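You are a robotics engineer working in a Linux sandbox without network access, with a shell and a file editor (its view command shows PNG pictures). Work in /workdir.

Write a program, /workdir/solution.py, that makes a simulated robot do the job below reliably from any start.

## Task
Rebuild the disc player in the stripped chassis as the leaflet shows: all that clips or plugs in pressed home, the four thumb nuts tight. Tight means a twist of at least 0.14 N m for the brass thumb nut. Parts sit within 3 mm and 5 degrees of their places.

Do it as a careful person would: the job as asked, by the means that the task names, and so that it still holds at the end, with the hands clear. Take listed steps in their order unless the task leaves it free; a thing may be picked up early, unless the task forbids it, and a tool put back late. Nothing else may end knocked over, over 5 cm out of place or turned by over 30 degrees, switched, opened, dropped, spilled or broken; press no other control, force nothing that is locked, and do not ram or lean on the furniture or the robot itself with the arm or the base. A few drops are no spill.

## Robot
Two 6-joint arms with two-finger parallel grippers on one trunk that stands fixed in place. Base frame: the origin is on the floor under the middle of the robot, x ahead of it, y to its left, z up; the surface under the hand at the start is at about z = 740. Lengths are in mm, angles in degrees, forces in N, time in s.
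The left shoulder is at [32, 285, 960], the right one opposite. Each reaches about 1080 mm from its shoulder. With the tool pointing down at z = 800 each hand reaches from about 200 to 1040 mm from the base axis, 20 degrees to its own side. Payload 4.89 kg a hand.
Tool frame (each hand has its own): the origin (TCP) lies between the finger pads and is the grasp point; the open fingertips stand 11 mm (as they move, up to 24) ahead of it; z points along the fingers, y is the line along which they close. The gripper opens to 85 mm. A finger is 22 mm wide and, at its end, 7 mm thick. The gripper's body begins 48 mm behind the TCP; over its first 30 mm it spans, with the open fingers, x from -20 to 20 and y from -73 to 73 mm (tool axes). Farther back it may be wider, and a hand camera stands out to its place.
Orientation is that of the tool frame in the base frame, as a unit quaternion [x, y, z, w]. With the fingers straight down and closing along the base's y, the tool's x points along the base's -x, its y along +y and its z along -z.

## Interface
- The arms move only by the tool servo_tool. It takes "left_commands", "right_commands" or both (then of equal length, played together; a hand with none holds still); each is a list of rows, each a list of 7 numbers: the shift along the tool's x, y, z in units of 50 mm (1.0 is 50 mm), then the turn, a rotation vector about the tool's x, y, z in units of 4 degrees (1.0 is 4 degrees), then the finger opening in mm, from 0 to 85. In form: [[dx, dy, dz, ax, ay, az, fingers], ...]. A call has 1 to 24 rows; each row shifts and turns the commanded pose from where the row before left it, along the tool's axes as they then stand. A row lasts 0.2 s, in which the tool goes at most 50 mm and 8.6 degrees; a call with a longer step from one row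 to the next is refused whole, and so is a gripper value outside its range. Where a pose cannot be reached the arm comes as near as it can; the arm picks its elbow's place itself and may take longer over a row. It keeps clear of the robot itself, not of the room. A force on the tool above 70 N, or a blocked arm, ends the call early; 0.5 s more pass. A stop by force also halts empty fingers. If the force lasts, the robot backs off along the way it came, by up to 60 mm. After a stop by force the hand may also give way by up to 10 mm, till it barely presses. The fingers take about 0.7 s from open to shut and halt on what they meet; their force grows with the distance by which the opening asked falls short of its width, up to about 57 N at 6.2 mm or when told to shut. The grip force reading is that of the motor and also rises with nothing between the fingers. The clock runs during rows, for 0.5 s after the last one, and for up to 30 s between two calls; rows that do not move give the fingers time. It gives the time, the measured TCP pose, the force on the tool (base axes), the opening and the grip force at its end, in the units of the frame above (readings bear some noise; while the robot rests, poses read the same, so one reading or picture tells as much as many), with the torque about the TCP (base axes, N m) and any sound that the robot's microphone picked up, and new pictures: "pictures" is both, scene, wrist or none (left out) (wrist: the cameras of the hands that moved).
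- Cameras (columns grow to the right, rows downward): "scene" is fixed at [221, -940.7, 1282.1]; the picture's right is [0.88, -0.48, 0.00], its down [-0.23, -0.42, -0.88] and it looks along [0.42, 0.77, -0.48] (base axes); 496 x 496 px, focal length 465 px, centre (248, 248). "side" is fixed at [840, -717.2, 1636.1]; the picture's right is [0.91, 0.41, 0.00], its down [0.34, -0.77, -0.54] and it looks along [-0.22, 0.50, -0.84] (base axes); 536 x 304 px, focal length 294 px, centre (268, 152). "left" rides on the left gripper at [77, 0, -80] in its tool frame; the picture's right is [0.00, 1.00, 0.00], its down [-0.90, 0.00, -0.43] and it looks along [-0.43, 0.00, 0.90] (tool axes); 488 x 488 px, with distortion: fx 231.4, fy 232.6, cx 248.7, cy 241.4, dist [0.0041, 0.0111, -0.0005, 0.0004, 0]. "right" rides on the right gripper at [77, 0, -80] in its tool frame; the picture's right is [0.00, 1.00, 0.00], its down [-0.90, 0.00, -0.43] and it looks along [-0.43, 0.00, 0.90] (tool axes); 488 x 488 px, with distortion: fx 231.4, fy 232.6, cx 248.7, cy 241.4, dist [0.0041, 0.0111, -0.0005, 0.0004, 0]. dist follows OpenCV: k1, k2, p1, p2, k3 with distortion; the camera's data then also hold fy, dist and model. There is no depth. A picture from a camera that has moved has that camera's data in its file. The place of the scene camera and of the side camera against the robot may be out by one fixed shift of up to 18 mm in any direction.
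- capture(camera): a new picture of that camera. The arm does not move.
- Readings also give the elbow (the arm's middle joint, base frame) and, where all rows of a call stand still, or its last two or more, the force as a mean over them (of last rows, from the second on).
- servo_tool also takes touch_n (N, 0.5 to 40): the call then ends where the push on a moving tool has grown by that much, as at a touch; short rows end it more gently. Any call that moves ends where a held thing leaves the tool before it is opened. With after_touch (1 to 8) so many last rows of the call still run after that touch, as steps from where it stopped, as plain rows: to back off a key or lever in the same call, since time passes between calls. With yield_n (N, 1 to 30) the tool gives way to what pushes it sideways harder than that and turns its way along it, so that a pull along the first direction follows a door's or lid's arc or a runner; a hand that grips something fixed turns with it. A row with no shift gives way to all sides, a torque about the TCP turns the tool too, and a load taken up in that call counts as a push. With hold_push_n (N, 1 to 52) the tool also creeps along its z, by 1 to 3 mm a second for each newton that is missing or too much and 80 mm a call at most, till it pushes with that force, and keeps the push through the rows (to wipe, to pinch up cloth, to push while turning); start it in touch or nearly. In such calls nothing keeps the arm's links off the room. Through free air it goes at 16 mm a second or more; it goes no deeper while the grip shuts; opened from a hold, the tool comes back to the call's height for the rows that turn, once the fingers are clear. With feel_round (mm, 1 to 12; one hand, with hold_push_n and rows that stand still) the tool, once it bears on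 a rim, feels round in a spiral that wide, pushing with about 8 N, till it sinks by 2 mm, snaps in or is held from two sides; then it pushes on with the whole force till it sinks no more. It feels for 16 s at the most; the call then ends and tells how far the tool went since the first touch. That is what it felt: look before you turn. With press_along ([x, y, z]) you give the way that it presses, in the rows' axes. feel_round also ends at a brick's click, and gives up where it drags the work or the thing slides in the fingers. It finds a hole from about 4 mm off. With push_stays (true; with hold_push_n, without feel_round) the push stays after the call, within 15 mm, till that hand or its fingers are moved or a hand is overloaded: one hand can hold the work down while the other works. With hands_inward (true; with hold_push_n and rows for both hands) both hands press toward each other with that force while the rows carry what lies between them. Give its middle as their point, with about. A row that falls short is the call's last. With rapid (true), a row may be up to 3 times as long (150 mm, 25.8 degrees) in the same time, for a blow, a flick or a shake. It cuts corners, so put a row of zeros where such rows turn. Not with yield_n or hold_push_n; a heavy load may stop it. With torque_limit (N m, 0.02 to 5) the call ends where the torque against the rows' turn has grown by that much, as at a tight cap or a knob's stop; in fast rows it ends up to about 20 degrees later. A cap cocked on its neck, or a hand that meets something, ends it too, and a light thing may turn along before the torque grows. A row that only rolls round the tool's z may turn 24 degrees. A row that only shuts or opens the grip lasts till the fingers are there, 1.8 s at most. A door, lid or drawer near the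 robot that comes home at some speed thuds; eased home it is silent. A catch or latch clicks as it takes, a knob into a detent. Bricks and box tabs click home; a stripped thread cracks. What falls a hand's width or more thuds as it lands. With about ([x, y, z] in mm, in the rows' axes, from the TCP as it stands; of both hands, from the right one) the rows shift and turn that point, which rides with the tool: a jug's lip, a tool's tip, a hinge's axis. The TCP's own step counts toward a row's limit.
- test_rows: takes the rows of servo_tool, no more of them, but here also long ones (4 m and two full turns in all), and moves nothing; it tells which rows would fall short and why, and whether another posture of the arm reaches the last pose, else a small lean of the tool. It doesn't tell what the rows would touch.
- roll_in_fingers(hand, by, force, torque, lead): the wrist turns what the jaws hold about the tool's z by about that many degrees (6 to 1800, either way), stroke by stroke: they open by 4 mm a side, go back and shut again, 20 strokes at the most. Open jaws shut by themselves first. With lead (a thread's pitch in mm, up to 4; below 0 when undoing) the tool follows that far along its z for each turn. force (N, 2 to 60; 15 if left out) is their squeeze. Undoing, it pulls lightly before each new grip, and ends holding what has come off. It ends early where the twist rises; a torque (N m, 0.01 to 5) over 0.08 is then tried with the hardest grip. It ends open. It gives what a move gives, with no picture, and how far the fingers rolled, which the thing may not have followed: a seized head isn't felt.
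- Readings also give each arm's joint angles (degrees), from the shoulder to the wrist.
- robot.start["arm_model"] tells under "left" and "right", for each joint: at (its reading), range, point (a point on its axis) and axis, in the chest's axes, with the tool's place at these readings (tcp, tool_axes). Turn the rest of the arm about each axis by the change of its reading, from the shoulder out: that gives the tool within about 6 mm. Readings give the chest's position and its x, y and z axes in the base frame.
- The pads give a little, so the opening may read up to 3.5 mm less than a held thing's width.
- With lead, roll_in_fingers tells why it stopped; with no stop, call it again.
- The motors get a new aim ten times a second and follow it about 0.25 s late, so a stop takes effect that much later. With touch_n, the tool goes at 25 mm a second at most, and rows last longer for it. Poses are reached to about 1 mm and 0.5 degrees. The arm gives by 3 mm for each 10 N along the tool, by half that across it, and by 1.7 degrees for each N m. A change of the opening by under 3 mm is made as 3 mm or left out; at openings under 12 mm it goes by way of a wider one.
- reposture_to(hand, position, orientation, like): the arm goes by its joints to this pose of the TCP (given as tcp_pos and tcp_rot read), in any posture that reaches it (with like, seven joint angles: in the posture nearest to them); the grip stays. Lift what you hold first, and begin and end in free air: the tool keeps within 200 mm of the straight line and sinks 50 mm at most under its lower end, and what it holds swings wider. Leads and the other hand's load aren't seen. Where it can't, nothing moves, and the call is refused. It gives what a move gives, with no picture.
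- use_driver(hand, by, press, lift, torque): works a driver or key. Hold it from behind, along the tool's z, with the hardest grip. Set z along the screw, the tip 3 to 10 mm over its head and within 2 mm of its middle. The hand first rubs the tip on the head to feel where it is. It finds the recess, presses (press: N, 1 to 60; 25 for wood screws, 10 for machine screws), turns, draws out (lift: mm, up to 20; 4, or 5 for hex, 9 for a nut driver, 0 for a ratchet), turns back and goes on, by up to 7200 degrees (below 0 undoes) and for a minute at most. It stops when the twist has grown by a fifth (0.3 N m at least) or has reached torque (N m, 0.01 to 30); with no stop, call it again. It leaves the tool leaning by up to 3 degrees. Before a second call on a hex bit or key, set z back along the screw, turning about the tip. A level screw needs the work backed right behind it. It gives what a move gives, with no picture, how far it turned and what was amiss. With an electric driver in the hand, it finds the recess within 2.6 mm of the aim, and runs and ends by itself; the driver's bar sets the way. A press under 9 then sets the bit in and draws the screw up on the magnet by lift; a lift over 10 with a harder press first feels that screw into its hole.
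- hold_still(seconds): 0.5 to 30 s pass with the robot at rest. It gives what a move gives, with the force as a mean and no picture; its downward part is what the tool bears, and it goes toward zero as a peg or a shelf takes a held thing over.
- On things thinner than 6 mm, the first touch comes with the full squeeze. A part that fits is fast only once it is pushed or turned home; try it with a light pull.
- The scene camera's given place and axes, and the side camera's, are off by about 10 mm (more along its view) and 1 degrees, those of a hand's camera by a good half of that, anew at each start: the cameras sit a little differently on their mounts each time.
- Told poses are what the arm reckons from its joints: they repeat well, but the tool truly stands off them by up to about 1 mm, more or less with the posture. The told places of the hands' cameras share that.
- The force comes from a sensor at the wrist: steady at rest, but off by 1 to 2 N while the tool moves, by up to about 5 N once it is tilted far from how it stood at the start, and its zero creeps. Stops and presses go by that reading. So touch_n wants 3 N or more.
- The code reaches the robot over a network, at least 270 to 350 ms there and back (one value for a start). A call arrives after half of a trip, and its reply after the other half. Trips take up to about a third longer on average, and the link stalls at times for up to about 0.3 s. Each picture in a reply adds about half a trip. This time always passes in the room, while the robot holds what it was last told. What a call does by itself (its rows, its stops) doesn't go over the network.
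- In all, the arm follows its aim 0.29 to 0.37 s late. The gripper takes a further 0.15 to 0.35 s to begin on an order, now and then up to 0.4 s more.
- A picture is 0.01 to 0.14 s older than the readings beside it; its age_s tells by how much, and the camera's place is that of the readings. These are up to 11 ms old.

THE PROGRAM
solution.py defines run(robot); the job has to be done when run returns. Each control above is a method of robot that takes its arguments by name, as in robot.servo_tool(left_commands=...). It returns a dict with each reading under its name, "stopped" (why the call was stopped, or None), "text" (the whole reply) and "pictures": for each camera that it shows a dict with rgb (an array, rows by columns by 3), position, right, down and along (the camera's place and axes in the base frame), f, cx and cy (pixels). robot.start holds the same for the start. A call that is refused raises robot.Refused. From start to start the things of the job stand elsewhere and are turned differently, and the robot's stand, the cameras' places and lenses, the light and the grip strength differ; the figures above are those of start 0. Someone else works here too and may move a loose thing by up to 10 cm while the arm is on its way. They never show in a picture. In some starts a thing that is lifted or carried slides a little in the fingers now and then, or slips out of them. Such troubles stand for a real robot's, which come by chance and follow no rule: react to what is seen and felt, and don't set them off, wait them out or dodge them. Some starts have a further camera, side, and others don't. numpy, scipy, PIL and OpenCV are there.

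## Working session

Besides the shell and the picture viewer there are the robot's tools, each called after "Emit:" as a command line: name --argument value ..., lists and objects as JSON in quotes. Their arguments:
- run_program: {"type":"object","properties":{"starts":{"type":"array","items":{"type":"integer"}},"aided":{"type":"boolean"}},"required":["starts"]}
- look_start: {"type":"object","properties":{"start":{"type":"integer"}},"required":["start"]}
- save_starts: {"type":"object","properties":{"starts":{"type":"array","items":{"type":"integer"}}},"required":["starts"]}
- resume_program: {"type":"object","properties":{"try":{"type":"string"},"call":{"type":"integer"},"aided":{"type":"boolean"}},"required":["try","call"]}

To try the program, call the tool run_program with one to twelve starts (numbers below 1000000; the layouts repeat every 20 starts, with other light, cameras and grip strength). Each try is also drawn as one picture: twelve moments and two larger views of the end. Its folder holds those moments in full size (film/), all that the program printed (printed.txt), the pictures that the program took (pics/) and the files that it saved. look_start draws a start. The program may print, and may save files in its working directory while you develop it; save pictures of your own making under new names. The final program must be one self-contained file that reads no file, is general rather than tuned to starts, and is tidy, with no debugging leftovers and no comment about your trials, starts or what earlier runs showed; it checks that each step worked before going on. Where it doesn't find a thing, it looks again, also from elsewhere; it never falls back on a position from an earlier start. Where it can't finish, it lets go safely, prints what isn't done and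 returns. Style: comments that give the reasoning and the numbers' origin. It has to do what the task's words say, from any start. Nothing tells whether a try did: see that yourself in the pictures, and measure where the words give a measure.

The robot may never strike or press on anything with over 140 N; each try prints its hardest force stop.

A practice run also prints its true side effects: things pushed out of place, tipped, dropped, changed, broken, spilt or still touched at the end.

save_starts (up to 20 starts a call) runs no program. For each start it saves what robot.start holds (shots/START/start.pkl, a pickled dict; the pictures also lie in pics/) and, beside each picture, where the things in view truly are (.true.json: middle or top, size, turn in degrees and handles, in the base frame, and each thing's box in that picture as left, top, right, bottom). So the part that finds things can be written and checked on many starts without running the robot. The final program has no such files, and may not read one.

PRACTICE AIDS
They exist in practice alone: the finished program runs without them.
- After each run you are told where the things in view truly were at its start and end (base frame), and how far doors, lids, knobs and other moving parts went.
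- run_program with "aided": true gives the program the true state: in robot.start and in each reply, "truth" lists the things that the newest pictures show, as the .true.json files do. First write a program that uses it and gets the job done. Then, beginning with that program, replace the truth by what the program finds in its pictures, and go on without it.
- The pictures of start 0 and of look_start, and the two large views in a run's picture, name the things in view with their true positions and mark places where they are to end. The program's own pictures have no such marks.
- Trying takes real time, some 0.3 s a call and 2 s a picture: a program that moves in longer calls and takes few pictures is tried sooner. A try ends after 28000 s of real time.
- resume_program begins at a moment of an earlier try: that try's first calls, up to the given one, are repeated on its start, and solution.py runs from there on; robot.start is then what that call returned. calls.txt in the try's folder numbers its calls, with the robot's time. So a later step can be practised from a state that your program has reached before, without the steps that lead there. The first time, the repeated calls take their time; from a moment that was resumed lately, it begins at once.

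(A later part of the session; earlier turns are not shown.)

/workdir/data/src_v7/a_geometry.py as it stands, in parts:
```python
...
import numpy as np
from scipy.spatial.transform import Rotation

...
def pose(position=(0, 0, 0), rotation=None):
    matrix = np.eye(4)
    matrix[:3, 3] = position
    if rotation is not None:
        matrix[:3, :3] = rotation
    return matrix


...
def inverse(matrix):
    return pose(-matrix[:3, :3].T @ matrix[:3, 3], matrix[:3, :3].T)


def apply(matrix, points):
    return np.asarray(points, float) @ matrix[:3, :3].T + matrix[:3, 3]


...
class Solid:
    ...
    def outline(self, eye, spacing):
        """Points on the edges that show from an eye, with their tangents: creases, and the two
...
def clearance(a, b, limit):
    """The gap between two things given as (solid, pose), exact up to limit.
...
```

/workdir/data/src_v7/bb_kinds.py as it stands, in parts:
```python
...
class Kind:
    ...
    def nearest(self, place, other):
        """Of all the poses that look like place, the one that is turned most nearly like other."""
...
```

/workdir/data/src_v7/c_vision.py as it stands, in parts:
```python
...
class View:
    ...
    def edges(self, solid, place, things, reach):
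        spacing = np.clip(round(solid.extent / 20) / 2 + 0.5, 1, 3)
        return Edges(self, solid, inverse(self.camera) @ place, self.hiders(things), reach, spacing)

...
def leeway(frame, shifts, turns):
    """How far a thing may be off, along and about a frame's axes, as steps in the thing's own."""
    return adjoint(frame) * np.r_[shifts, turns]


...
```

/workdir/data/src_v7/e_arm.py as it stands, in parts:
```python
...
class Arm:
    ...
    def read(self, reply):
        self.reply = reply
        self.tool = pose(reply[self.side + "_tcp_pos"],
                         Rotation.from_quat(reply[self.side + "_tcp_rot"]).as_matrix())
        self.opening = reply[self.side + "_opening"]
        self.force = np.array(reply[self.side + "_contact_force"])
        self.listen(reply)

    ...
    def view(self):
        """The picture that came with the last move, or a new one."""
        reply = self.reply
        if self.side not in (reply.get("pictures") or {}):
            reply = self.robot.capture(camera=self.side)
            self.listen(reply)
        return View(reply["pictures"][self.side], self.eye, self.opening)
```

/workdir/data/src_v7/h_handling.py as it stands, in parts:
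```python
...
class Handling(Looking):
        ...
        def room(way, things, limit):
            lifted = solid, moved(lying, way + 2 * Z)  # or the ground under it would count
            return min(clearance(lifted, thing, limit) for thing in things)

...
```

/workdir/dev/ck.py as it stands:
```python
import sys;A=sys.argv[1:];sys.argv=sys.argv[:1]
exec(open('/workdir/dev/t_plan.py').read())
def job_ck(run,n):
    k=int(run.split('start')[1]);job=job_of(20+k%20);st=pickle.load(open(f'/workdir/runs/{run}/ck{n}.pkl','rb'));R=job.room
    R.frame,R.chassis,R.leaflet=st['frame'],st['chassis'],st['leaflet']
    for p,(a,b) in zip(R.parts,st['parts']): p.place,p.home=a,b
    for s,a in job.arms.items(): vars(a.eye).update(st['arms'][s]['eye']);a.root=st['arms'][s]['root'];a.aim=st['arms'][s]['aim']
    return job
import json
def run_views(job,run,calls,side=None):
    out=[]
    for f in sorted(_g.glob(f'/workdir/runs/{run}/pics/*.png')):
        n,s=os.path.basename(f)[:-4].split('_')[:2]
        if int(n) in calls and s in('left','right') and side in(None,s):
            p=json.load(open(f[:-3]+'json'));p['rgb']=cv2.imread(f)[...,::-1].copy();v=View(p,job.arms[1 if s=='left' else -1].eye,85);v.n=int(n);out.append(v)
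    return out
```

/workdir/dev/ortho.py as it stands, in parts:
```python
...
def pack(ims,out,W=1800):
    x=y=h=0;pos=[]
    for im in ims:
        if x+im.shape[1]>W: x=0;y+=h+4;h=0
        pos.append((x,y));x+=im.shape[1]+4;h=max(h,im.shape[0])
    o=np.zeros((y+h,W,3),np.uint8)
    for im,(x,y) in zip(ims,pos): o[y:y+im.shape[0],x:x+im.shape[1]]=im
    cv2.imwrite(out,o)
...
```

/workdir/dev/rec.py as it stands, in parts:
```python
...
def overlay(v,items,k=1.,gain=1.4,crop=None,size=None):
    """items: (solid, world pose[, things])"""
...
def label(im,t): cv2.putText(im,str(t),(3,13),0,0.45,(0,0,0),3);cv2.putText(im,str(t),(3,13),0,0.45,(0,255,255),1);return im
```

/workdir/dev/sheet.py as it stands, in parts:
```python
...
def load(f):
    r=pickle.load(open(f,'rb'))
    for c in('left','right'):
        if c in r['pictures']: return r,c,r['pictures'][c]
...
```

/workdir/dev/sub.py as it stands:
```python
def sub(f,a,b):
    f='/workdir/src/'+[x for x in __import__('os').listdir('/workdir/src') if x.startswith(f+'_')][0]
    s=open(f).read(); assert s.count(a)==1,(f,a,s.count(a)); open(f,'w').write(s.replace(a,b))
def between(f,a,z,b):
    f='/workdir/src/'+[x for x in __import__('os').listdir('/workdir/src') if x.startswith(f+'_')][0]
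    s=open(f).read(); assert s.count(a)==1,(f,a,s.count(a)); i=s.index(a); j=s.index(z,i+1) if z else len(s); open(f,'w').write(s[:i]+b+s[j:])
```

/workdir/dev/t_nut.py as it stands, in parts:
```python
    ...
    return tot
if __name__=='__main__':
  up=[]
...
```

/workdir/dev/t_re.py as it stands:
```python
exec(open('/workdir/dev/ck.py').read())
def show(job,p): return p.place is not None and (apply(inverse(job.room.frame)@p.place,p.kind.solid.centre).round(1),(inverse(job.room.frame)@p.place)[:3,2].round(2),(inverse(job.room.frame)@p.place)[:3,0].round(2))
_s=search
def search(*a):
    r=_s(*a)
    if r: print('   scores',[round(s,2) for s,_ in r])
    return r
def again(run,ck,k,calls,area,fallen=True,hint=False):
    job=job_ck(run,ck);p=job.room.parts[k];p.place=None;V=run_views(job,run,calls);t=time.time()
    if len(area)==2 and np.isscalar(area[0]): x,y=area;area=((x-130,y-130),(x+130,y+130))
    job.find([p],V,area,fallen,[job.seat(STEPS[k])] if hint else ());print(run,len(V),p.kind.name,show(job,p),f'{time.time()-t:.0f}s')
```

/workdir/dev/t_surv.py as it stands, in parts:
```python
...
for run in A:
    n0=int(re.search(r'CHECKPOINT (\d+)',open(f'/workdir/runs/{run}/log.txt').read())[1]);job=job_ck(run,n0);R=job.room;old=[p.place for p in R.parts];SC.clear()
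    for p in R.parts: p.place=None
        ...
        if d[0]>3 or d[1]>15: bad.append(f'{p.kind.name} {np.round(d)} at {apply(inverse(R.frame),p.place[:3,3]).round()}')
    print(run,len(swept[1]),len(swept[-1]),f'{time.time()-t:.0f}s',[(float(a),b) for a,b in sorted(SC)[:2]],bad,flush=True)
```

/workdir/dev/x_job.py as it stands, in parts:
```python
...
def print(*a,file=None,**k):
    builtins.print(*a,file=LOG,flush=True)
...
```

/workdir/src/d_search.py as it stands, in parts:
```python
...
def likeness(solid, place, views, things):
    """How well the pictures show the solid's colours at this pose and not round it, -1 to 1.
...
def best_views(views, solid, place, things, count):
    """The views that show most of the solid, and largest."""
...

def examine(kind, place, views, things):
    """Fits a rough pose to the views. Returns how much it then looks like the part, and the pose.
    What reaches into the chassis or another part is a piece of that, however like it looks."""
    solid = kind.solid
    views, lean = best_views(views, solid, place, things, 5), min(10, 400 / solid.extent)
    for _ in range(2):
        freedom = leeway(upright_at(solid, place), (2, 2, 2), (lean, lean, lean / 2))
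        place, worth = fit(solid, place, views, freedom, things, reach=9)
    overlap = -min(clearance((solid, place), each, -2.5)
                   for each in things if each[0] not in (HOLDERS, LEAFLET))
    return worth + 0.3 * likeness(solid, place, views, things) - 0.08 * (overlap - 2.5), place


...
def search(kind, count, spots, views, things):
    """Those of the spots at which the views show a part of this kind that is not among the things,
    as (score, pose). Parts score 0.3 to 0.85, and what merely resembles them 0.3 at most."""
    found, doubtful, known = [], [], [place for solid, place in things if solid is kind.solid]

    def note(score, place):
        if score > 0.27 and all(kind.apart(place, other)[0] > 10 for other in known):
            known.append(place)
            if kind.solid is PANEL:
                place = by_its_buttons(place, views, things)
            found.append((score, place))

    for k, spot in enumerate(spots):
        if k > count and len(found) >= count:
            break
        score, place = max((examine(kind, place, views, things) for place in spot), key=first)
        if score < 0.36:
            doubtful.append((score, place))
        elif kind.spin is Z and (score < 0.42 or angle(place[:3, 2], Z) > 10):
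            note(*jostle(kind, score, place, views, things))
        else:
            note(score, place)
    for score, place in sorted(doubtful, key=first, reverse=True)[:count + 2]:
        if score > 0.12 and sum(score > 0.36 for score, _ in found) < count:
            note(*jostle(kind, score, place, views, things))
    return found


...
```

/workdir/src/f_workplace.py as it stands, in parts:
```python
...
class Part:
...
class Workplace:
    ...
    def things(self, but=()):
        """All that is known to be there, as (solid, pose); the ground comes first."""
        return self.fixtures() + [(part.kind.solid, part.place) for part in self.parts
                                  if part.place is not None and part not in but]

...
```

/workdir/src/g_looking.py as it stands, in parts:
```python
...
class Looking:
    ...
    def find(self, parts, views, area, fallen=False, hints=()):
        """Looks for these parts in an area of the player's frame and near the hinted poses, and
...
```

```bash
cd /workdir && cat > dev/mk_cases.py <<'E'
exec(open('/workdir/dev/ck.py').read())
cases=[]
for f in sorted(_g.glob('/workdir/runs/0[2-9]*/log.txt')):
    run=f.split('/')[3];L=open(f).read().split('\n')
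    if int(run[:3])<28 or not any('look_round' in l for l in L) or 'RESUME None' not in L[0]: continue
    n0=int(re.search(r'CHECKPOINT (\d+)',open(f).read())[1]);F=inverse(pickle.load(open(f'/workdir/runs/{run}/ck{n0}.pkl','rb'))['frame'])
    P=[]
    for g in sorted(_g.glob(f'/workdir/runs/{run}/pics/*t.json')):
        j=json.load(open(g));P.append((int(os.path.basename(g).split('_')[0]),apply(F,j['position']),np.array(j['along']),np.array(j['right'])))
    P.sort(key=first);G=[];i=30
    while i<len(P)-3:
        q=P[i:i+4];d=q[1][1]-q[0][1]
        if all(abs(p[1][2]-200)<14 and p[3][1]>.97 for p in q) and np.ptp([p[1][2] for p in q])<4 and abs(d[0])<35 and 35<d[1]<75 and 55<q[2][1][1]-q[3][1][1]<155: G.append(([p[0] for p in q],(q[0][1]+q[1][1])[:2]/2+(70,0)));i+=4
        else: i+=1
    E=[]
    for i,l in enumerate(L):
        if l.startswith('CHECKPOINT'): ck=int(l.split()[1])
        if l.startswith('PLAN') and ' from ' in l: name=re.match(r'PLAN ([a-z ]+) ',l)[1];frm=eval(l.split(' from ')[1].split()[0])
        if l.startswith('   look_round'):
            nx=next((x for x in L[i:] if 'seen True' in x or x.startswith('CHECKPOINT')),'')
            E.append((ck,name,frm,eval(nx.split()[2]) if 'seen' in nx else None,l[14:60]))
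    if len(E)!=len(G): print(run,'mismatch',len(E),len(G));continue
    for e,g in zip(E,G): cases.append(dict(run=run,ck=e[0],name=e[1],frm=e[2],true=e[3],was=e[4],pics=g[0],at=g[1]))
pickle.dump(cases,open('/workdir/data/cases.pkl','wb'))
for k,c in enumerate(cases): print(k,c['run'],c['name'],c['at'].round(),c['true'],c['was'])
E
python3 dev/mk_cases.py | sed 's/_start/_/' | cut -c1-130
```

```text
028_48 mismatch 1 0
028_49 mismatch 5 0
028_52 mismatch 7 0
028_53 mismatch 2 0
028_55 mismatch 1 0
028_58 mismatch 3 0
028_59 mismatch 1 0
033_60 mismatch 1 0
033_61 mismatch 1 0
033_62 mismatch 2 0
033_63 mismatch 1 0
033_66 mismatch 3 0
033_67 mismatch 1 0
033_70 mismatch 1 0
033_78 mismatch 1 0
034_68 mismatch 15 0
034_71 mismatch 1 0
034_74 mismatch 13 0
034_75 mismatch 8 0
034_76 mismatch 7 0
034_77 mismatch 1 0
034_84 mismatch 2 0
034_85 mismatch 5 0
034_87 mismatch 10 0
034_98 mismatch 2 0
038_116 mismatch 2 1
0 036_103 damper [158. 396.] [-20.5, 408.9, 5.7] ['[97.7,405.1,5.5] z[0.0,-0.0,1.0]']
1 036_104 fuse [102. 400.] [46.6, 390.3, 3.0] ['[46.8,390.3,4.8] z[-0.0,0.0,1.0]']
2 036_105 switch [131. 428.] [130.7, 421.1, 16.0] ['[130.7,421.0,15.8] z[-0.0,0.0,1.0]']
3 036_105 fuse [-37. 138.] [-7.9, 137.3, 30.4] ['[-7.9,137.5,29.6] z[0.0,0.0,1.0]']
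4 036_105 tuner [  63. -261.] [83.5, -295.7, 7.6] ['[83.4,-295.8,7.3] z[0.0,1.0,-0.1]']
5 036_105 clamp bridge [2. 6.] [2.5, -23.6, 41.0] ['[2.9,-22.6,42.2] z[-0.0,-0.0,1.0]']
6 036_107 display [  -1. -407.] [-6.7, -408.0, 5.6] ['[-6.6,-408.4,5.6] z[0.5,0.9,-0.0]']
7 036_108 fuse [213. 363.] [216.3, 360.0, -4.9] ['[215.8,360.4,-3.8] z[0.5,-0.2,0.8]']
8 036_108 fuse [212. 360.] [215.3, 355.5, -4.9] ['[215.8,355.5,-4.2] z[0.5,-0.1,0.8]']
9 036_109 damper [185. 437.] [181.1, 521.4, -0.0] ['[181.2,521.1,0.1] z[0.1,1.0,0.0]']
10 036_110 decoder board [ -36. -257.] [-46.8, -265.8, 13.9] ['[-47.2,-265.7,13.9] z[0.0,-0.0,1.0]']
11 036_110 damper [173. 427.] [175.1, 446.4, -0.2] ['[174.9,446.2,-0.0] z[-0.0,1.0,-0.0]']
12 036_110 thumb nut [-129. -431.] [-123.7, -431.4, 0.3] ['[-124.5,-431.4,0.7] z[-0.4,-0.1,0.9]']
13 036_110 display [ -80. -280.] [-39.5, -283.8, 4.8] ['[-39.8,-283.4,5.0] z[-0.3,1.0,-0.0]']
14 036_111 thumb nut [  19. -386.] [110.3, -258.3, 6.3] ['[16.4,-412.9,6.3] z[-0.0,-0.0,1.0]']
15 036_111 display [ 225. -439.] [220.0, -234.1, 3.6] ['[205.4,-343.6,8.1] z[-0.3,0.0,1.0]']
16 036_111 display [ 202. -344.] [220.0, -234.1, 3.6] ['[219.9,-234.2,3.6] z[0.3,0.9,-0.0]']
17 036_113 mains board [104. 288.] [86.6, 267.5, 14.3] ['[86.9,266.9,15.3] z[-0.0,-0.0,1.0]']
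18 038_114 mains board [ 10. 138.] [25.0, 137.6, 43.4] [False]
19 038_114 mains board [128. 130.] [25.0, 137.6, 43.4] [False]
20 038_114 mains board [130. -94.] [25.0, 137.6, 43.4] [False]
21 038_114 mains board [-2. 89.] [25.0, 137.6, 43.4] [False]
22 038_114 mains board [ -1. -94.] [25.0, 137.6, 43.4] [False]
23 038_114 mains board [-191.   -4.] [25.0, 137.6, 43.4] [False]
24 038_114 mains board [128. 129.] [25.0, 137.6, 43.4] [False]
25 038_114 mains board [129. -94.] [25.0, 137.6, 43.4] [False]
26 038_114 mains board [-3. 90.] [25.0, 137.6, 43.4] ['[24.9,137.1,43.1] z[0.0,-0.5,0.9]']
27 038_115 cooler [ 103. -390.] [84.5, -365.1, 10.4] ['[84.7,-364.8,10.8] z[0.0,0.0,1.0]']
28 038_115 front panel [155.  35.] [157.0, 39.9, 23.1] ['[157.0,39.7,23.1] z[0.0,-0.0,1.0]']
29 038_118 thumb nut [  36. -464.] [43.4, -435.0, 9.7] ['[43.2,-435.4,10.7] z[0.0,1.0,0.0]']
30 038_123 mains board [103. 283.] [94.6, 355.2, 13.3] ['[94.2,354.9,12.9] z[-0.0,-0.0,1.0]']
31 038_125 decoder board [ -31. -261.] [-36.2, -261.8, 13.6] ['[-36.4,-261.9,13.7] z[0.0,-0.0,1.0]']
```

```bash
cd /workdir && cat > /tmp/a.py <<'E'
exec(open('/workdir/dev/t_re.py').read())
run='038_start114';ims=[]
for calls,area,names in ((range(77,81),((-118,8),(142,268)),['display','cooler','switch','tuner']),(range(95,105),AREAS[-1],['display','cooler'])):
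  for name in names:
    job=job_ck(run,47);V=run_views(job,run,calls);P=job.room.parts
    P[1].place=job.room.frame@pose((24.9,137.2,43.6),np.c_[[1,.08,0],np.cross([.04,-.5,.87],[1,.08,0]),[.04,-.5,.87]])@pose(-MAINS.centre)
    p=Part(KINDS[name]);job.find([p],V,area,True);th=[e for e in job.room.things() if e[0] not in(GROUND,FURNITURE)];S=p.kind.solid
    B=best_views(V,S,p.place,th,5);w=fit(S,p.place,B,np.eye(6)*.01,th,4)[1];print(name,len(B),w,likeness(S,p.place,B,th),[len(v.edges(S,p.place,th,2)) for v in B],[len(v.edges(S,p.place,(),2)) for v in B])
    ims+=[label(overlay(v,[(S,p.place,th)],crop=25,size=290),name) for v in B[:3]]
pack(ims)
E
SRC=data/src_v7 python3 /tmp/a.py
```

```text
   scores [np.float64(0.55)]
display 2 0.3749134687475569 -0.18744578768102776 [93, 75] [225, 165]
   scores [np.float64(0.35), np.float64(0.48)]
cooler 2 0.2141206088835989 0.5967695955187082 [123, 108] [129, 133]
   scores [np.float64(0.35)]
switch 2 0.14136612544834729 0.7066956758499146 [364, 366] [364, 366]
   scores [np.float64(0.37)]
tuner 3 0.26866171850311493 0.3391507448456662 [106, 57, 72] [150, 62, 99]
   scores [np.float64(0.48)]
display 1 0.33398035478217125 0.503933921456337 [122] [122]
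   scores [np.float64(0.58)]
cooler 2 0.5004243606256125 0.0866781286895275 [94, 92] [122, 112]
```

View /workdir/view/a.png

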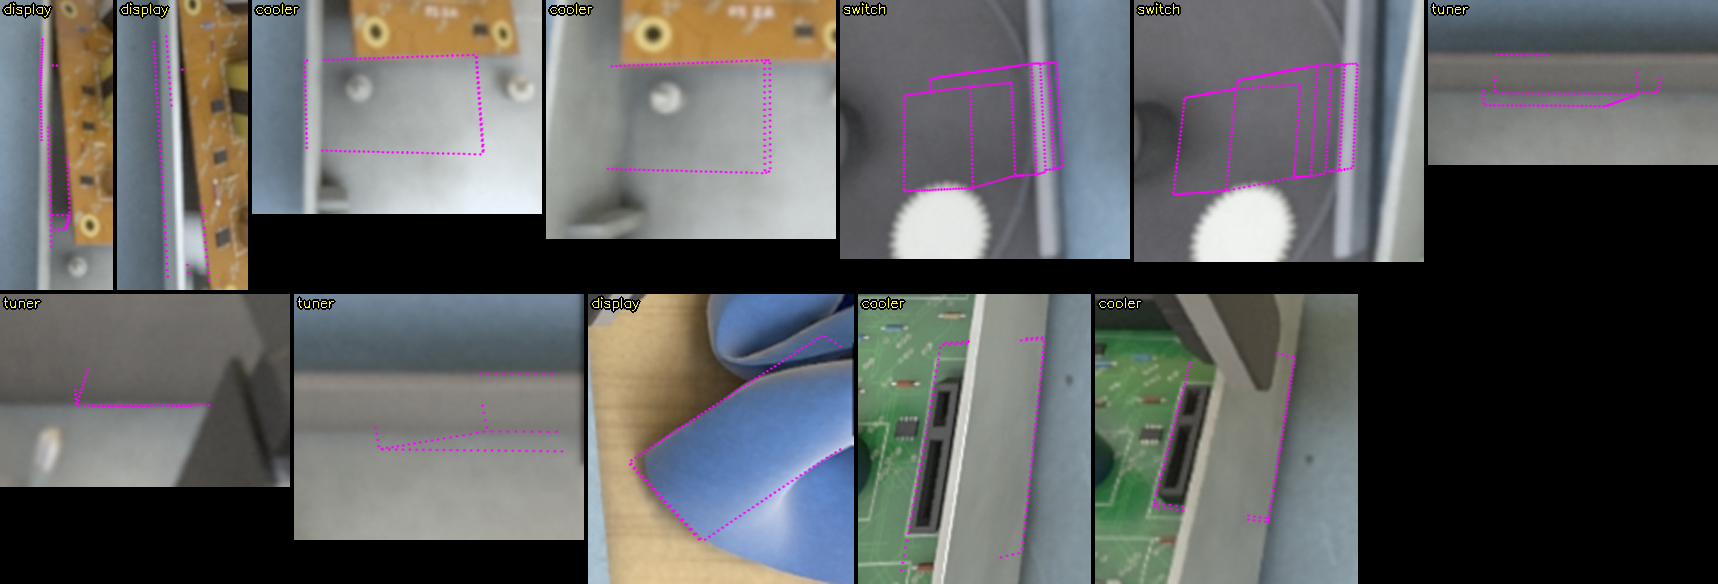

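```bash
cd /workdir && cat > dev/t_cases.py <<'E'
# true and phantom searches on recorded look_round views; usage: t_cases.py OUT true|phantom k...
exec(open('/workdir/dev/ck.py').read())
CASES=pickle.load(open('/workdir/data/cases.pkl','rb'));_s=search;LAST=[]
def search(*a):
    r=_s(*a);LAST[:]=sorted(r,key=first,reverse=True);return r
def setup(c):
    job=job_ck(c['run'],c['ck']);R=job.room;V=run_views(job,c['run'],c['pics']);x,y=c['at']
    p=min((p for p in R.parts if p.kind.name==c['name'] and not p.home),key=lambda p:np.linalg.norm(apply(inverse(R.frame)@p.place,p.kind.solid.centre)-c['frm']))
    return job,p,V,((x-130,y-130),(x+130,y+130))
def mid(job,p): return apply(inverse(job.room.frame)@p.place,p.kind.solid.centre)
if __name__=='__main__' and A:
  out=[];TP=pickle.load(open('/workdir/data/case_true.pkl','rb')) if A[1]!='true' else None
  for k in map(int,A[2:]):
    c=CASES[k];job,p,V,area=setup(c);t=time.time()
    if A[1]=='true':
        p.place=None;job.find([p],V,area,True)
        print(k,c['name'],p.place is not None and f"{LAST[0][0]:.2f} off {np.linalg.norm(mid(job,p)-c['true']):.0f}",f'{time.time()-t:.0f}s',end='; ',flush=True)
        if p.place is not None: out.append((k,c['name'],p.place))
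    else:
        p.place=TP[k];line=''
        for name in KINDS:
            if all(q.home for q in job.room.parts if q.kind.name==name): continue
            q=Part(KINDS[name]);job.find([q],V,area,True)
            if q.place is not None: line+=f' {name[:5]} {LAST[0][0]:.2f}';out.append((k,name,q.place))
        print(k,line,f'{time.time()-t:.0f}s',flush=True)
  pickle.dump(out,open(A[0],'wb'))
E
export OMP_NUM_THREADS=1 OPENBLAS_NUM_THREADS=1; python3 dev/t_cases.py /tmp/tr1.pkl true $(seq 0 17) > /tmp/o1 & python3 dev/t_cases.py /tmp/tr2.pkl true $(seq 18 31) > /tmp/o2; wait; cat /tmp/o1 /tmp/o2
```

```text
0 damper 0.70 off 118 1s; 1 fuse 0.61 off 2 1s; 2 switch 0.54 off 0 4s; 3 fuse 0.61 off 1 1s; 4 tuner 0.49 off 0 3s; 5 clamp bridge 0.48 off 2 3s; 6 display 0.80 off 0 3s; 7 fuse 0.51 off 6 1s; 8 fuse 0.54 off 6 1s; 9 damper 0.65 off 0 2s; 10 decoder board 0.72 off 0 2s; 11 damper 0.79 off 1 2s; 12 thumb nut 0.63 off 1 5s; 13 display 0.86 off 1 3s; 14 thumb nut 0.66 off 181 1s; 15 display 0.40 off 108 4s; 16 display 0.69 off 0 2s; 17 mains board 0.56 off 1 2s; 18 mains board 0.39 off 0 6s; 19 mains board 0.44 off 0 11s; 20 mains board False 16s; 21 mains board 0.41 off 1 7s; 22 mains board False 8s; 23 mains board False 4s; 24 mains board 0.36 off 1 10s; 25 mains board False 13s; 26 mains board 0.41 off 1 7s; 27 cooler 0.73 off 1 3s; 28 front panel 0.43 off 1 3s; 29 thumb nut 0.41 off 1 5s; 30 mains board 0.50 off 1 2s; 31 decoder board 0.59 off 0 3s; 
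```

```bash
cd /workdir && python3 - <<'E'
import pickle
T={k:p for f in('/tmp/tr1.pkl','/tmp/tr2.pkl') for k,n,p in pickle.load(open(f,'rb'))}
T[15]=T[16]
for k in(20,22,23,25): T[k]=T[18]
pickle.dump(T,open('/workdir/data/case_true.pkl','wb'))
E
export OMP_NUM_THREADS=1 OPENBLAS_NUM_THREADS=1; timeout 570 python3 dev/t_cases.py /tmp/ph1.pkl phantom 3 4 5 13 15 10 > /tmp/o1 & timeout 570 python3 dev/t_cases.py /tmp/ph2.pkl phantom 17 22 27 28 9 > /tmp/o2; wait; cat /tmp/o1 /tmp/o2; ls dev
```

```text
3  front 0.49 displ 0.42 clamp 0.28 coole 0.40 tuner 0.40 thumb 0.37 fuse 0.40 54s
4  front 0.36 displ 0.39 clamp 0.45 coole 0.45 tuner 0.27 52s
5  front 0.37 displ 0.39 clamp 0.49 10s
13  front 0.46 displ 0.55 14s
15  displ 0.40 9s
10  front 0.45 displ 0.39 clamp 0.32 coole 0.43 switc 0.43 tuner 0.38 fuse 0.40 79s
17  front 0.50 displ 0.44 clamp 0.31 coole 0.39 switc 0.49 tuner 0.70 fuse 0.40 48s
22  front 0.63 displ 0.40 clamp 0.48 coole 0.70 switc 0.38 tuner 0.53 thumb 0.31 fuse 0.39 89s
27  displ 0.55 clamp 0.37 coole 0.40 thumb 0.36 dampe 0.50 59s
28  front 0.47 18s
9  displ 0.32 28s
__pycache__
all.py
ba.py
build.sh
ch.py
ck.py
dims.py
end.py
fits.py
fz.py
harness.py
head.txt
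held.py
ld.py
lg.sh
lib0.py
lint.py
m1.py
m2.py
m3.py
m4.py
m5.py
m6.py
mk_cases.py
ortho.py
pn.py
rec.py
resume.txt
same.py
sheet.py
slips.py
sm.py
sub.py
t_cal.py
t_cases.py
t_cha.py
t_col.py
t_det.py
t_dim2.py
t_drop.py
t_f.py
t_f2.py
t_f3.py
t_f36.py
t_fall.py
t_flat.py
t_held.py
t_held2.py
t_hold.py
t_hold2.py
t_ik.py
t_kin.py
t_last.py
t_leaf.py
t_nut.py
t_odd.py
t_open.py
t_pan.py
t_plan.py
t_re.py
t_rel.py
t_seated.py
t_self.py
t_shelf.py
t_show.py
t_surv.py
t_sw.py
t_views.py
t_x.py
v3.pkl
v4l.pkl
v4r.pkl
v5.pkl
x_1.py
x_2.py
x_fine.py
x_fuse.py
x_fuse2.py
x_fuse3.py
x_job.py
x_shelf.py
x_surv2.py
x_survey.py
```

```bash
cd /workdir && cat > dev/t_feat.py <<'E'
import sys;AA=sys.argv[1:];sys.argv=sys.argv[:1]
exec(open('/workdir/dev/t_cases.py').read())
import scipy.linalg as sl
def samples(which):
    if which=='T':
        for f in('/tmp/tr1.pkl','/tmp/tr2.pkl'):
            for k,name,place in pickle.load(open(f,'rb')):
                if k==15: continue
                job,p,V,area=setup(CASES[k]);p.place=None;yield f'c{k}',KINDS[name],place,V,job.room.things()
        for n in range(114,126):
            run=f'038_start{n}';n0=int(re.search(r'CHECKPOINT (\d+)',open(f'/workdir/runs/{run}/log.txt').read())[1]);job=job_ck(run,n0);V={s:run_views(job,run,range(1,43),h) for s,h in((1,'left'),(-1,'right'))}
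            for p in job.room.parts:
                if p.place is not None: yield f's{n}',p.kind,p.place,V[p.kind.side][5:14] if p.kind.side else V[1]+V[-1],job.room.things([p])
    else:
        TP=pickle.load(open('/workdir/data/case_true.pkl','rb'))
        for f in which:
            for k,name,place in pickle.load(open(f,'rb')):
                job,p,V,area=setup(CASES[k]);p.place=TP[k];yield f'p{k}',KINDS[name],place,V,job.room.things()
def feats(kind,place,V,allth):
    S=kind.solid;th=[e for e in allth if e[0] not in(GROUND,FURNITURE)];B=best_views(V,S,place,th,5)
    sets=[(v,v.edges(S,place,th,6)) for v in B];sets=[(v,e) for v,e in sets if len(e)]
    w=np.concatenate([e.nearest(np.zeros(len(e)),1.2)[1] for v,e in sets]);sl_=np.vstack([e.slope for v,e in sets])
    def weakest(s):
        return sl.eigh((s.T*w)@s+1e-3*np.eye(s.shape[1]),s.T@s+1e-3*np.eye(s.shape[1]),eigvals_only=True)[0]
    nov=[]
    for v,e in sets:
        K=[v.edges(a,b,(),1) for a,b in th if a not in(LEAFLET,) and np.linalg.norm(apply(b,a.centre)-apply(place,S.centre))<a.extent+S.extent+30];K=[k for k in K if len(k)]
        if not K: nov.append(np.ones(len(e),bool));continue
        P=np.vstack([k.pixels for k in K]);N=np.vstack([k.normals for k in K]);d=e.pixels[:,None]-P
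        nov.append(~((np.abs((d*N).sum(2))<1.5)&(np.linalg.norm(d,axis=2)<3.5)&(np.abs(e.normals@N.T)>.9)).any(1))
    nov=np.concatenate(nov)
    pv=[e.nearest(np.zeros(len(e)),1.2)[1].mean() for v,e in sets]
    g=min(clearance((S,place),e,15) for e in allth if e[0] is not LEAFLET)
    return dict(w=w.mean(),w3=weakest(sl_[:,:3]),w6=weakest(sl_),nov=(w*nov).sum()/(nov.sum()+.3*(~nov).sum()),like=likeness(S,place,B,th),gap=g,nv=len(sets),wmin=min(pv),vis=len(w)/sum(len(S.outline(inverse(inverse(v.camera)@place)[:3,3],np.clip(round(S.extent/20)/2+.5,1,3))[0]) for v,e in sets))
if AA:
    R=[(tag,kind.name,feats(kind,place,V,th)) for tag,kind,place,V,th in samples('T' if AA[1]=='T' else AA[1:])]
    pickle.dump(R,open(AA[0],'wb'))
E
export OMP_NUM_THREADS=1 OPENBLAS_NUM_THREADS=1; python3 dev/t_feat.py /tmp/fT.pkl T & python3 dev/t_feat.py /tmp/fF.pkl /tmp/ph1.pkl /tmp/ph2.pkl; wait; cat > /tmp/b.py <<'E'
import pickle,numpy as np
T=pickle.load(open('/tmp/fT.pkl','rb'));F=pickle.load(open('/tmp/fF.pkl','rb'))
for name in sorted({n for _,n,_ in T}):
    for tag,D in(('T',T),('F',F)):
        d=[f for _,n,f in D if n==name]
        if d: print(name[:7].ljust(7),tag,len(d),' '.join(f"{k} {min(f[k] for f in d):.2f}/{np.median([f[k] for f in d]):.2f}/{max(f[k] for f in d):.2f}".replace('0.','.') for k in ('w','w3','w6','nov','like','vis')),'gap',np.round(np.percentile([f['gap'] for f in d],[0,50,100]),1),'nv1',sum(f['nv']==1 for f in d))
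E
python3 /tmp/b.py
```

```text
Traceback (most recent call last):
  File "/workdir/dev/t_feat.py", line 36, in <module>
    R=[(tag,kind.name,feats(kind,place,V,th)) for tag,kind,place,V,th in samples('T' if AA[1]=='T' else AA[1:])]
                      ~~~~~^^^^^^^^^^^^^^^^^
  File "/workdir/dev/t_feat.py", line 22, in feats
    w=np.concatenate([e.nearest(np.zeros(len(e)),1.2)[1] for v,e in sets]);sl_=np.vstack([e.slope for v,e in sets])
ValueError: need at least one array to concatenate
Traceback (most recent call last):
  File "/tmp/b.py", line 2, in <module>
    T=pickle.load(open('/tmp/fT.pkl','rb'));F=pickle.load(open('/tmp/fF.pkl','rb'))
                                                          ~~~~^^^^^^^^^^^^^^^^^^^^
FileNotFoundError: [Errno 2] No such file or directory: '/tmp/fF.pkl'
```

```bash
cd /workdir && sed -i 's/^    w=np.concatenate(\[e.nearest/    if not sets: return dict(w=0,w3=0,w6=0,nov=0,like=0,gap=0,nv=0,wmin=0,vis=0)\n&/' dev/t_feat.py && python3 dev/t_feat.py /tmp/fF.pkl /tmp/ph1.pkl /tmp/ph2.pkl; python3 /tmp/b.py
```

```text
clamp b T 13 w .29/.42/.52 w3 .26/.40/.49 w6 .22/.36/.46 nov .29/.42/.52 like -.14/.52/.66 vis .73/.88/1.00 gap [-0.6 -0.1  0.3] nv1 0
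clamp b F 7 w .20/.27/.53 w3 .00/.01/.10 w6 .00/.00/.07 nov .03/.09/.46 like -.14/-.10/.68 vis .21/.79/1.00 gap [-4.  -1.2 15. ] nv1 2
cooler  T 13 w .42/.51/.62 w3 .30/.37/.52 w6 .28/.36/.47 nov .42/.51/.62 like .11/.30/.42 vis .87/.99/1.00 gap [-0.6 -0.1  0.3] nv1 0
cooler  F 6 w .20/.37/.49 w3 .00/.03/.17 w6 .00/.03/.05 nov .00/.05/.39 like -.18/.14/.70 vis .41/.85/1.00 gap [-8.  -1.7  1.1] nv1 1
damper  T 51 w .39/.59/.77 w3 .30/.56/.76 w6 .26/.50/.75 nov .39/.59/.77 like .34/.53/.79 vis .62/1.00/1.00 gap [-1.9 -0.3  1.2] nv1 1
damper  F 1 w .32/.32/.32 w3 .01/.01/.01 w6 .01/.01/.01 nov .32/.32/.32 like .41/.41/.41 vis 1.00/1.00/1.00 gap [9.2 9.2 9.2] nv1 0
decoder T 14 w .40/.48/.58 w3 .36/.45/.55 w6 .33/.43/.55 nov .40/.48/.58 like .46/.50/.56 vis .81/.87/.99 gap [-0.7 -0.5 -0.3] nv1 0
display T 15 w .40/.52/.66 w3 .34/.48/.61 w6 .30/.46/.56 nov .40/.52/.66 like .46/.64/.71 vis .79/.94/1.00 gap [-1.4 -0.4  0.5] nv1 0
display F 10 w .00/.33/.51 w3 .00/.01/.26 w6 .00/.00/.06 nov .00/.19/.51 like -.19/-.19/.13 vis .00/.88/1.00 gap [-22.3  -2.9   1.6] nv1 1
drive   T 12 w .41/.51/.57 w3 .38/.47/.51 w6 .34/.42/.46 nov .41/.51/.57 like .18/.37/.52 vis .75/.82/.86 gap [-1.5 -0.6  0.4] nv1 0
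front p T 13 w .25/.36/.46 w3 .10/.26/.41 w6 .10/.23/.27 nov .24/.36/.45 like .08/.52/.64 vis .52/.65/.79 gap [-1.7 -0.9 -0.2] nv1 0
front p F 8 w .38/.47/.68 w3 .00/.01/.04 w6 .00/.00/.04 nov .23/.42/.49 like -.06/-.06/-.06 vis .40/.58/.74 gap [-13.4  -4.    1.1] nv1 0
fuse    T 16 w .33/.44/.52 w3 .17/.27/.50 w6 .14/.27/.34 nov .33/.43/.52 like .22/.44/.65 vis .80/1.00/1.00 gap [-1.8  0.2  2.1] nv1 0
fuse    F 4 w .00/.19/.40 w3 .00/.09/.15 w6 .00/.08/.15 nov .00/.14/.19 like .00/.32/.69 vis .00/.72/.93 gap [-1.7 -0.5  4.3] nv1 0
mains b T 19 w .35/.51/.60 w3 .30/.48/.56 w6 .15/.43/.52 nov .35/.51/.60 like -.13/-.08/.07 vis .81/.93/1.00 gap [-1.8 -0.6  1.5] nv1 0
switch  T 13 w .29/.40/.47 w3 .27/.35/.43 w6 .19/.28/.34 nov .29/.40/.47 like .30/.56/.66 vis .85/.94/1.00 gap [-1.7  0.1  1.8] nv1 0
switch  F 3 w .17/.19/.60 w3 .00/.01/.09 w6 .00/.01/.04 nov .03/.08/.59 like -.37/.49/.70 vis .22/.34/.81 gap [-22.5  -2.   -1.2] nv1 1
thumb n T 51 w .38/.58/.68 w3 .34/.56/.66 w6 .26/.47/.59 nov .38/.58/.68 like -.15/.03/.32 vis .81/1.00/1.00 gap [-1.4 -0.3  1. ] nv1 0
thumb n F 3 w .00/.42/.44 w3 .00/.00/.05 w6 .00/.00/.05 nov .00/.03/.28 like -.67/-.17/.00 vis .00/.53/.82 gap [-2.1 -1.9  0. ] nv1 0
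tuner   T 13 w .33/.46/.54 w3 .27/.43/.50 w6 .23/.36/.47 nov .33/.46/.53 like -.04/.19/.35 vis .78/.98/1.00 gap [-1.6 -0.5 -0.1] nv1 0
tuner   F 5 w .29/.33/.50 w3 .00/.01/.16 w6 .00/.00/.07 nov .00/.07/.60 like -.32/-.10/.50 vis .20/.47/.87 gap [-2.  -1.4 -0.7] nv1 3
```

```bash
cd /workdir && cat dev/ld.py; cat > /tmp/b2.py <<'E'
import pickle,numpy as np
T=pickle.load(open('/tmp/fT.pkl','rb'));F=pickle.load(open('/tmp/fF.pkl','rb'))
for tag,D,ok in(('T',T,lambda w:w<.2),('F',F,lambda w:w>.045)):
  for t,n,f in D:
    if ok(f['w6']): print(tag,t,n,' '.join(f'{k} {v:.2f}' for k,v in f.items()))
E
python3 /tmp/b2.py
```

```text
exec(open('/workdir/dev/rec.py').read())
import glob,re
def load_fit(d,n):
    name,p0,p,fr,things,vs=pickle.load(open(f'{d}/fit{n}.pkl','rb'));V=[]
    for s in vs:
        v=View.__new__(View);vars(v).update(s);e=Eye(None);vars(e).update(s['eye']);v.eye=e;v.rgb=cv2.imdecode(s['rgb'],1);v.smooth=cv2.GaussianBlur(v.rgb.astype(np.uint16)*256,(0,0),0.6);V.append(v)
    return globals()[name],p0,p,fr,[(globals()[a],b) for a,b in things if a],V
def kind_of(solid): return next(k for k in KINDS.values() if k.solid is solid)
def r1(x,n=1): return str(np.round(np.asarray(x,float),n).tolist()).replace(' ','')
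def logs(pat):
    for f in sorted(glob.glob(f'/workdir/runs/{pat}/log.txt')): yield os.path.dirname(f),open(f).read().split('\n')
T c24 mains board w 0.35 w3 0.30 w6 0.15 nov 0.35 like 0.04 gap -0.95 nv 2.00 wmin 0.26 vis 0.92
T s114 fuse w 0.37 w3 0.18 w6 0.18 nov 0.37 like 0.59 gap -0.39 nv 4.00 wmin 0.29 vis 0.89
T s116 fuse w 0.33 w3 0.17 w6 0.14 nov 0.33 like 0.54 gap -0.32 nv 4.00 wmin 0.30 vis 0.99
T s116 front panel w 0.30 w3 0.25 w6 0.20 nov 0.30 like 0.44 gap -0.87 nv 5.00 wmin 0.16 vis 0.53
T s117 switch w 0.38 w3 0.32 w6 0.19 nov 0.38 like 0.66 gap 0.97 nv 3.00 wmin 0.36 vis 1.00
T s118 front panel w 0.31 w3 0.10 w6 0.10 nov 0.31 like 0.48 gap -1.69 nv 5.00 wmin 0.13 vis 0.65
T s123 front panel w 0.36 w3 0.21 w6 0.18 nov 0.36 like 0.35 gap -0.65 nv 5.00 wmin 0.21 vis 0.63
T s125 front panel w 0.25 w3 0.21 w6 0.17 nov 0.24 like 0.43 gap -1.73 nv 5.00 wmin 0.10 vis 0.58
F p3 thumb nut w 0.42 w3 0.05 w6 0.05 nov 0.28 like -0.17 gap -1.89 nv 2.00 wmin 0.39 vis 0.82
F p3 fuse w 0.21 w3 0.11 w6 0.09 nov 0.19 like 0.61 gap -1.66 nv 4.00 wmin 0.16 vis 0.53
F p4 tuner w 0.36 w3 0.16 w6 0.06 nov 0.31 like -0.32 gap -1.36 nv 1.00 wmin 0.36 vis 0.57
F p10 cooler w 0.35 w3 0.17 w6 0.05 nov 0.05 like 0.10 gap -1.38 nv 3.00 wmin 0.13 vis 0.41
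F p10 tuner w 0.31 w3 0.08 w6 0.07 nov 0.07 like -0.30 gap -2.02 nv 1.00 wmin 0.31 vis 0.47
F p10 fuse w 0.40 w3 0.15 w6 0.15 nov 0.11 like 0.02 gap 4.33 nv 4.00 wmin 0.35 vis 0.92
F p22 fuse w 0.18 w3 0.06 w6 0.06 nov 0.17 like 0.69 gap -0.99 nv 4.00 wmin 0.10 vis 0.93
F p27 display w 0.29 w3 0.08 w6 0.06 nov 0.04 like 0.08 gap -3.57 nv 4.00 wmin 0.08 vis 0.87
F p27 clamp bridge w 0.27 w3 0.09 w6 0.07 nov 0.06 like 0.36 gap -0.49 nv 2.00 wmin 0.20 vis 1.00
```

```bash
cd /workdir && cat > /tmp/t8.py <<'E'
exec(open('/workdir/dev/sub.py').read())
sub('a','from scipy.spatial','from scipy.linalg import eigh\nfrom scipy.spatial')
sub('d','''def examine(kind''','''def firmness(solid, place, views, things):
    """From 0 to 1: whether the pictures hold the solid at this pose against every motion.

    What merely resembles a part borrows edges that all run one way, or lie at one end, so those
    that matter for some other motion show next to nothing. A true part's are worth 0.14 or more."""
    sets = list(filter(len, (view.edges(solid, place, things, 4) for view in views)))
    if not sets:
        return 0.0
    slope = np.vstack([edges.slope for edges in sets])
    weight = np.concatenate([edges.nearest(np.zeros(len(edges)), 1.2)[1] for edges in sets])
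    idle = 1e-3 * np.eye(6)  # for a motion that no edge tells, such as a round part's spin
    weakest = eigh((slope.T * weight) @ slope + idle, slope.T @ slope + idle, eigvals_only=True)[0]
    return min(weakest / 0.14, 1)


def examine(kind''')
sub('d','''    return worth + 0.3 * likeness(solid, place, views, things) - 0.08 * (overlap - 2.5), place
''','''    score = worth + 0.3 * likeness(solid, place, views, things) - 0.08 * (overlap - 2.5)
    return score * max(firmness(solid, place, views, things), 0.3), place
''')
sub('d','''reverse=True)[:count + 2]:
        if score > 0.12 and''','''reverse=True)[:count + 4]:
        if score > 0.04 and''')
E
python3 /tmp/t8.py
export OMP_NUM_THREADS=1 OPENBLAS_NUM_THREADS=1; (python3 dev/t_cases.py /tmp/ph1.pkl phantom 3 4 5 13 15 10 > /tmp/o1 & python3 dev/t_cases.py /tmp/ph2.pkl phantom 17 22 27 28 9 > /tmp/o2; wait; cat /tmp/o1 /tmp/o2; python3 dev/t_feat.py /tmp/fF.pkl /tmp/ph1.pkl /tmp/ph2.pkl; python3 /tmp/b2.py | grep ^F)
```

```text
Still running in the background as job /tmp/bash_jobs.1000/7724e6176743 (pid 8196).
```

```bash
cat /tmp/bash_jobs.1000/7724e6176743/std*; cat /workdir/dev/t_drop.py | head -30
```

```text
3  front 0.60 displ 0.80 256s
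4  displ 0.35 coole 0.47 147s
5  front 0.29 displ 0.39 clamp 0.67 70s
13  displ 0.34 57s
15  22s
10  front 0.29 coole 0.56 fuse 0.40 218s
17  coole 0.29 tuner 0.29 fuse 0.36 175s
22  front 0.29 displ 0.45 coole 0.30 switc 0.47 tuner 0.84 thumb 0.31 173s
27  displ 0.38 clamp 0.33 coole 0.29 115s
28  22s
9  40s
F p3 front panel w 0.54 w3 0.47 w6 0.37 nov 0.40 like -0.06 gap -1.53 nv 2.00 wmin 0.53 vis 0.72
F p4 cooler w 0.47 w3 0.25 w6 0.12 nov 0.16 like 0.16 gap -2.95 nv 2.00 wmin 0.31 vis 0.28
F p5 front panel w 0.25 w3 0.10 w6 0.06 nov 0.06 like 0.45 gap -5.21 nv 4.00 wmin 0.09 vis 0.43
F p5 display w 0.61 w3 0.10 w6 0.10 nov 0.04 like -0.19 gap -1.64 nv 4.00 wmin 0.58 vis 0.33
F p13 display w 0.36 w3 0.18 w6 0.15 nov 0.13 like -0.19 gap -2.53 nv 2.00 wmin 0.30 vis 0.43
F p10 fuse w 0.40 w3 0.15 w6 0.15 nov 0.11 like 0.02 gap 4.33 nv 4.00 wmin 0.35 vis 0.92
F p17 cooler w 0.28 w3 0.12 w6 0.09 nov 0.28 like 0.30 gap -1.38 nv 2.00 wmin 0.19 vis 0.82
F p17 tuner w 0.40 w3 0.36 w6 0.21 nov 0.22 like -0.32 gap -1.73 nv 2.00 wmin 0.39 vis 0.98
F p17 fuse w 0.31 w3 0.17 w6 0.15 nov 0.30 like 0.16 gap 0.49 nv 3.00 wmin 0.17 vis 0.86
F p22 front panel w 0.69 w3 0.10 w6 0.06 nov 0.40 like -0.06 gap -4.00 nv 2.00 wmin 0.67 vis 0.69
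F p22 cooler w 0.38 w3 0.14 w6 0.07 nov 0.08 like 0.60 gap -3.59 nv 1.00 wmin 0.38 vis 0.75
F p27 display w 0.38 w3 0.16 w6 0.14 nov 0.04 like 0.02 gap -3.82 nv 4.00 wmin 0.28 vis 0.82
F p27 clamp bridge w 0.25 w3 0.12 w6 0.12 nov 0.05 like 0.31 gap -2.43 nv 3.00 wmin 0.12 vis 0.84
F p27 cooler w 0.31 w3 0.08 w6 0.08 nov 0.24 like 0.24 gap -11.93 nv 3.00 wmin 0.15 vis 0.78
import sys;A=sys.argv[1:];sys.argv=sys.argv[:1]
exec(open('/workdir/dev/t_plan.py').read())
names={id(v):k for k,v in list(globals().items()) if isinstance(v,Solid)}
tot=bad=dr=0
for n in map(int,A):
    job=job_of(n);R=job.room;F=inverse(R.frame);rng=np.random.default_rng(n)
    for k,step in enumerate(STEPS):
        part=next(p for p in R.parts if p.kind.name==step.name and not p.home);K=part.kind;S=K.solid;a=apply(part.place,S.centre);b=apply(job.seat(step),S.centre)
        others=[p for p in R.parts if p.kind is K and not p.home and p is not part]
        for rep in range(2 if S.extent<75 else 0):
            for _ in range(30):
                c=a+(b-a)*rng.uniform(0.1,1)+rng.normal(size=3)*(15,15,0);rest=K.rests[rng.integers(len(K.rests)) if rng.random()<.4 else 0][0]
                if S in(TUNER,DISPLAY): rest=K.rests[1+rng.integers(2)][0]
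                p=pose(c)@turn(Z,rng.uniform(0,360))@rest@pose(-S.centre);p=moved(p,Z*(R.frame[2,3]-S.bottom(p)));things=R.things([part])
                h=80
                while h>-9 and (g:=min(clearance((S,moved(p,h*Z)),t,10) for t in things))>0.3: h-=max(g-.2,.2)
                if min(abs(h-d) for d in (-8,0)+DECKS)<1.5: break
            else: continue
            part.place=moved(p,h*Z)
            for o in others: o.home=True
            t=time.time();plan=job.choose(step,());how=plan and plan.goal.kind=='drag';tot+=1;dr+=bool(how)
            if not plan and not how:
                bad+=1;near=sorted((round(clearance((S,moved(part.place,2*Z)),t,25)),names[id(t[0])]) for t in things[1:])[:2]
                print(n,k,K.name,apply(F@part.place,S.centre).round().astype(int),'z',(F@part.place)[:3,2].round(1),near,f'{time.time()-t:.0f}s',flush=True)
            for o in others: o.home=False
        part.place=job.seat(step);part.home=True
print('total',tot,'drag',dr,'bad',bad)
```

```bash
cd /workdir && cp /tmp/ph1.pkl data/ph1.pkl; cp /tmp/ph2.pkl data/ph2.pkl; cp /tmp/tr?.pkl data/; python3 - <<'E'
f='/workdir/dev/t_feat.py';s=open(f).read()
s=s.replace("    pv=[","""    sc=sl_@leeway(pose(S.centre),[1]*3,[57/S.extent]*3);sc/=np.sqrt((sc[:,:3]**2).sum(1).mean());sp=np.r_[0,0,0,kind.spin if kind.spin is not None else [0,0,0]]
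    def f6(r): return sl.eigh((sc.T*(w*nov))@sc+np.outer(sp,sp)*r,sc.T@sc+r*np.eye(6),eigvals_only=True)[0]
    pv=[""").replace("return dict(w=w.mean(),","return dict(n=len(w),a=f6(.01),b=f6(.1),c=f6(.5),w=w.mean(),").replace("dict(w=0,","dict(n=0,a=0,b=0,c=0,w=0,")
open(f,'w').write(s)
E
export OMP_NUM_THREADS=1 OPENBLAS_NUM_THREADS=1; python3 dev/t_feat.py /tmp/fT.pkl T & python3 dev/t_feat.py /tmp/fF.pkl /tmp/ph1.pkl /tmp/ph2.pkl; wait; sed -i "s/f\['w6'\]/f['b']/;s/w<.2/w<.17/;s/w>.045/w>.03/" /tmp/b2.py; python3 /tmp/b2.py | sed 's/0\././g'
```

```text
T c24 mains board n 912.00 a .14 b .14 c .14 w .35 w3 .30 w6 .15 nov .35 like .04 gap -.95 nv 2.00 wmin .26 vis .92
T s116 fuse n 466.00 a .14 b .14 c .13 w .33 w3 .17 w6 .14 nov .33 like .54 gap -.32 nv 4.00 wmin .30 vis .99
T s118 front panel n 191.00 a .09 b .09 c .09 w .31 w3 .10 w6 .10 nov .31 like .48 gap -1.69 nv 5.00 wmin .13 vis .65
T s125 front panel n 1706.00 a .16 b .16 c .16 w .25 w3 .21 w6 .17 nov .24 like .43 gap -1.73 nv 5.00 wmin .10 vis .58
F p17 cooler n 474.00 a .06 b .06 c .06 w .28 w3 .12 w6 .09 nov .28 like .30 gap -1.38 nv 2.00 wmin .19 vis .82
F p17 tuner n 295.00 a .04 b .04 c .04 w .40 w3 .36 w6 .21 nov .22 like -.32 gap -1.73 nv 2.00 wmin .39 vis .98
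F p17 fuse n 291.00 a .13 b .13 c .13 w .31 w3 .17 w6 .15 nov .30 like .16 gap .49 nv 3.00 wmin .17 vis .86
F p27 cooler n 646.00 a .07 b .07 c .07 w .31 w3 .08 w6 .08 nov .24 like .24 gap -11.93 nv 3.00 wmin .15 vis .78
```

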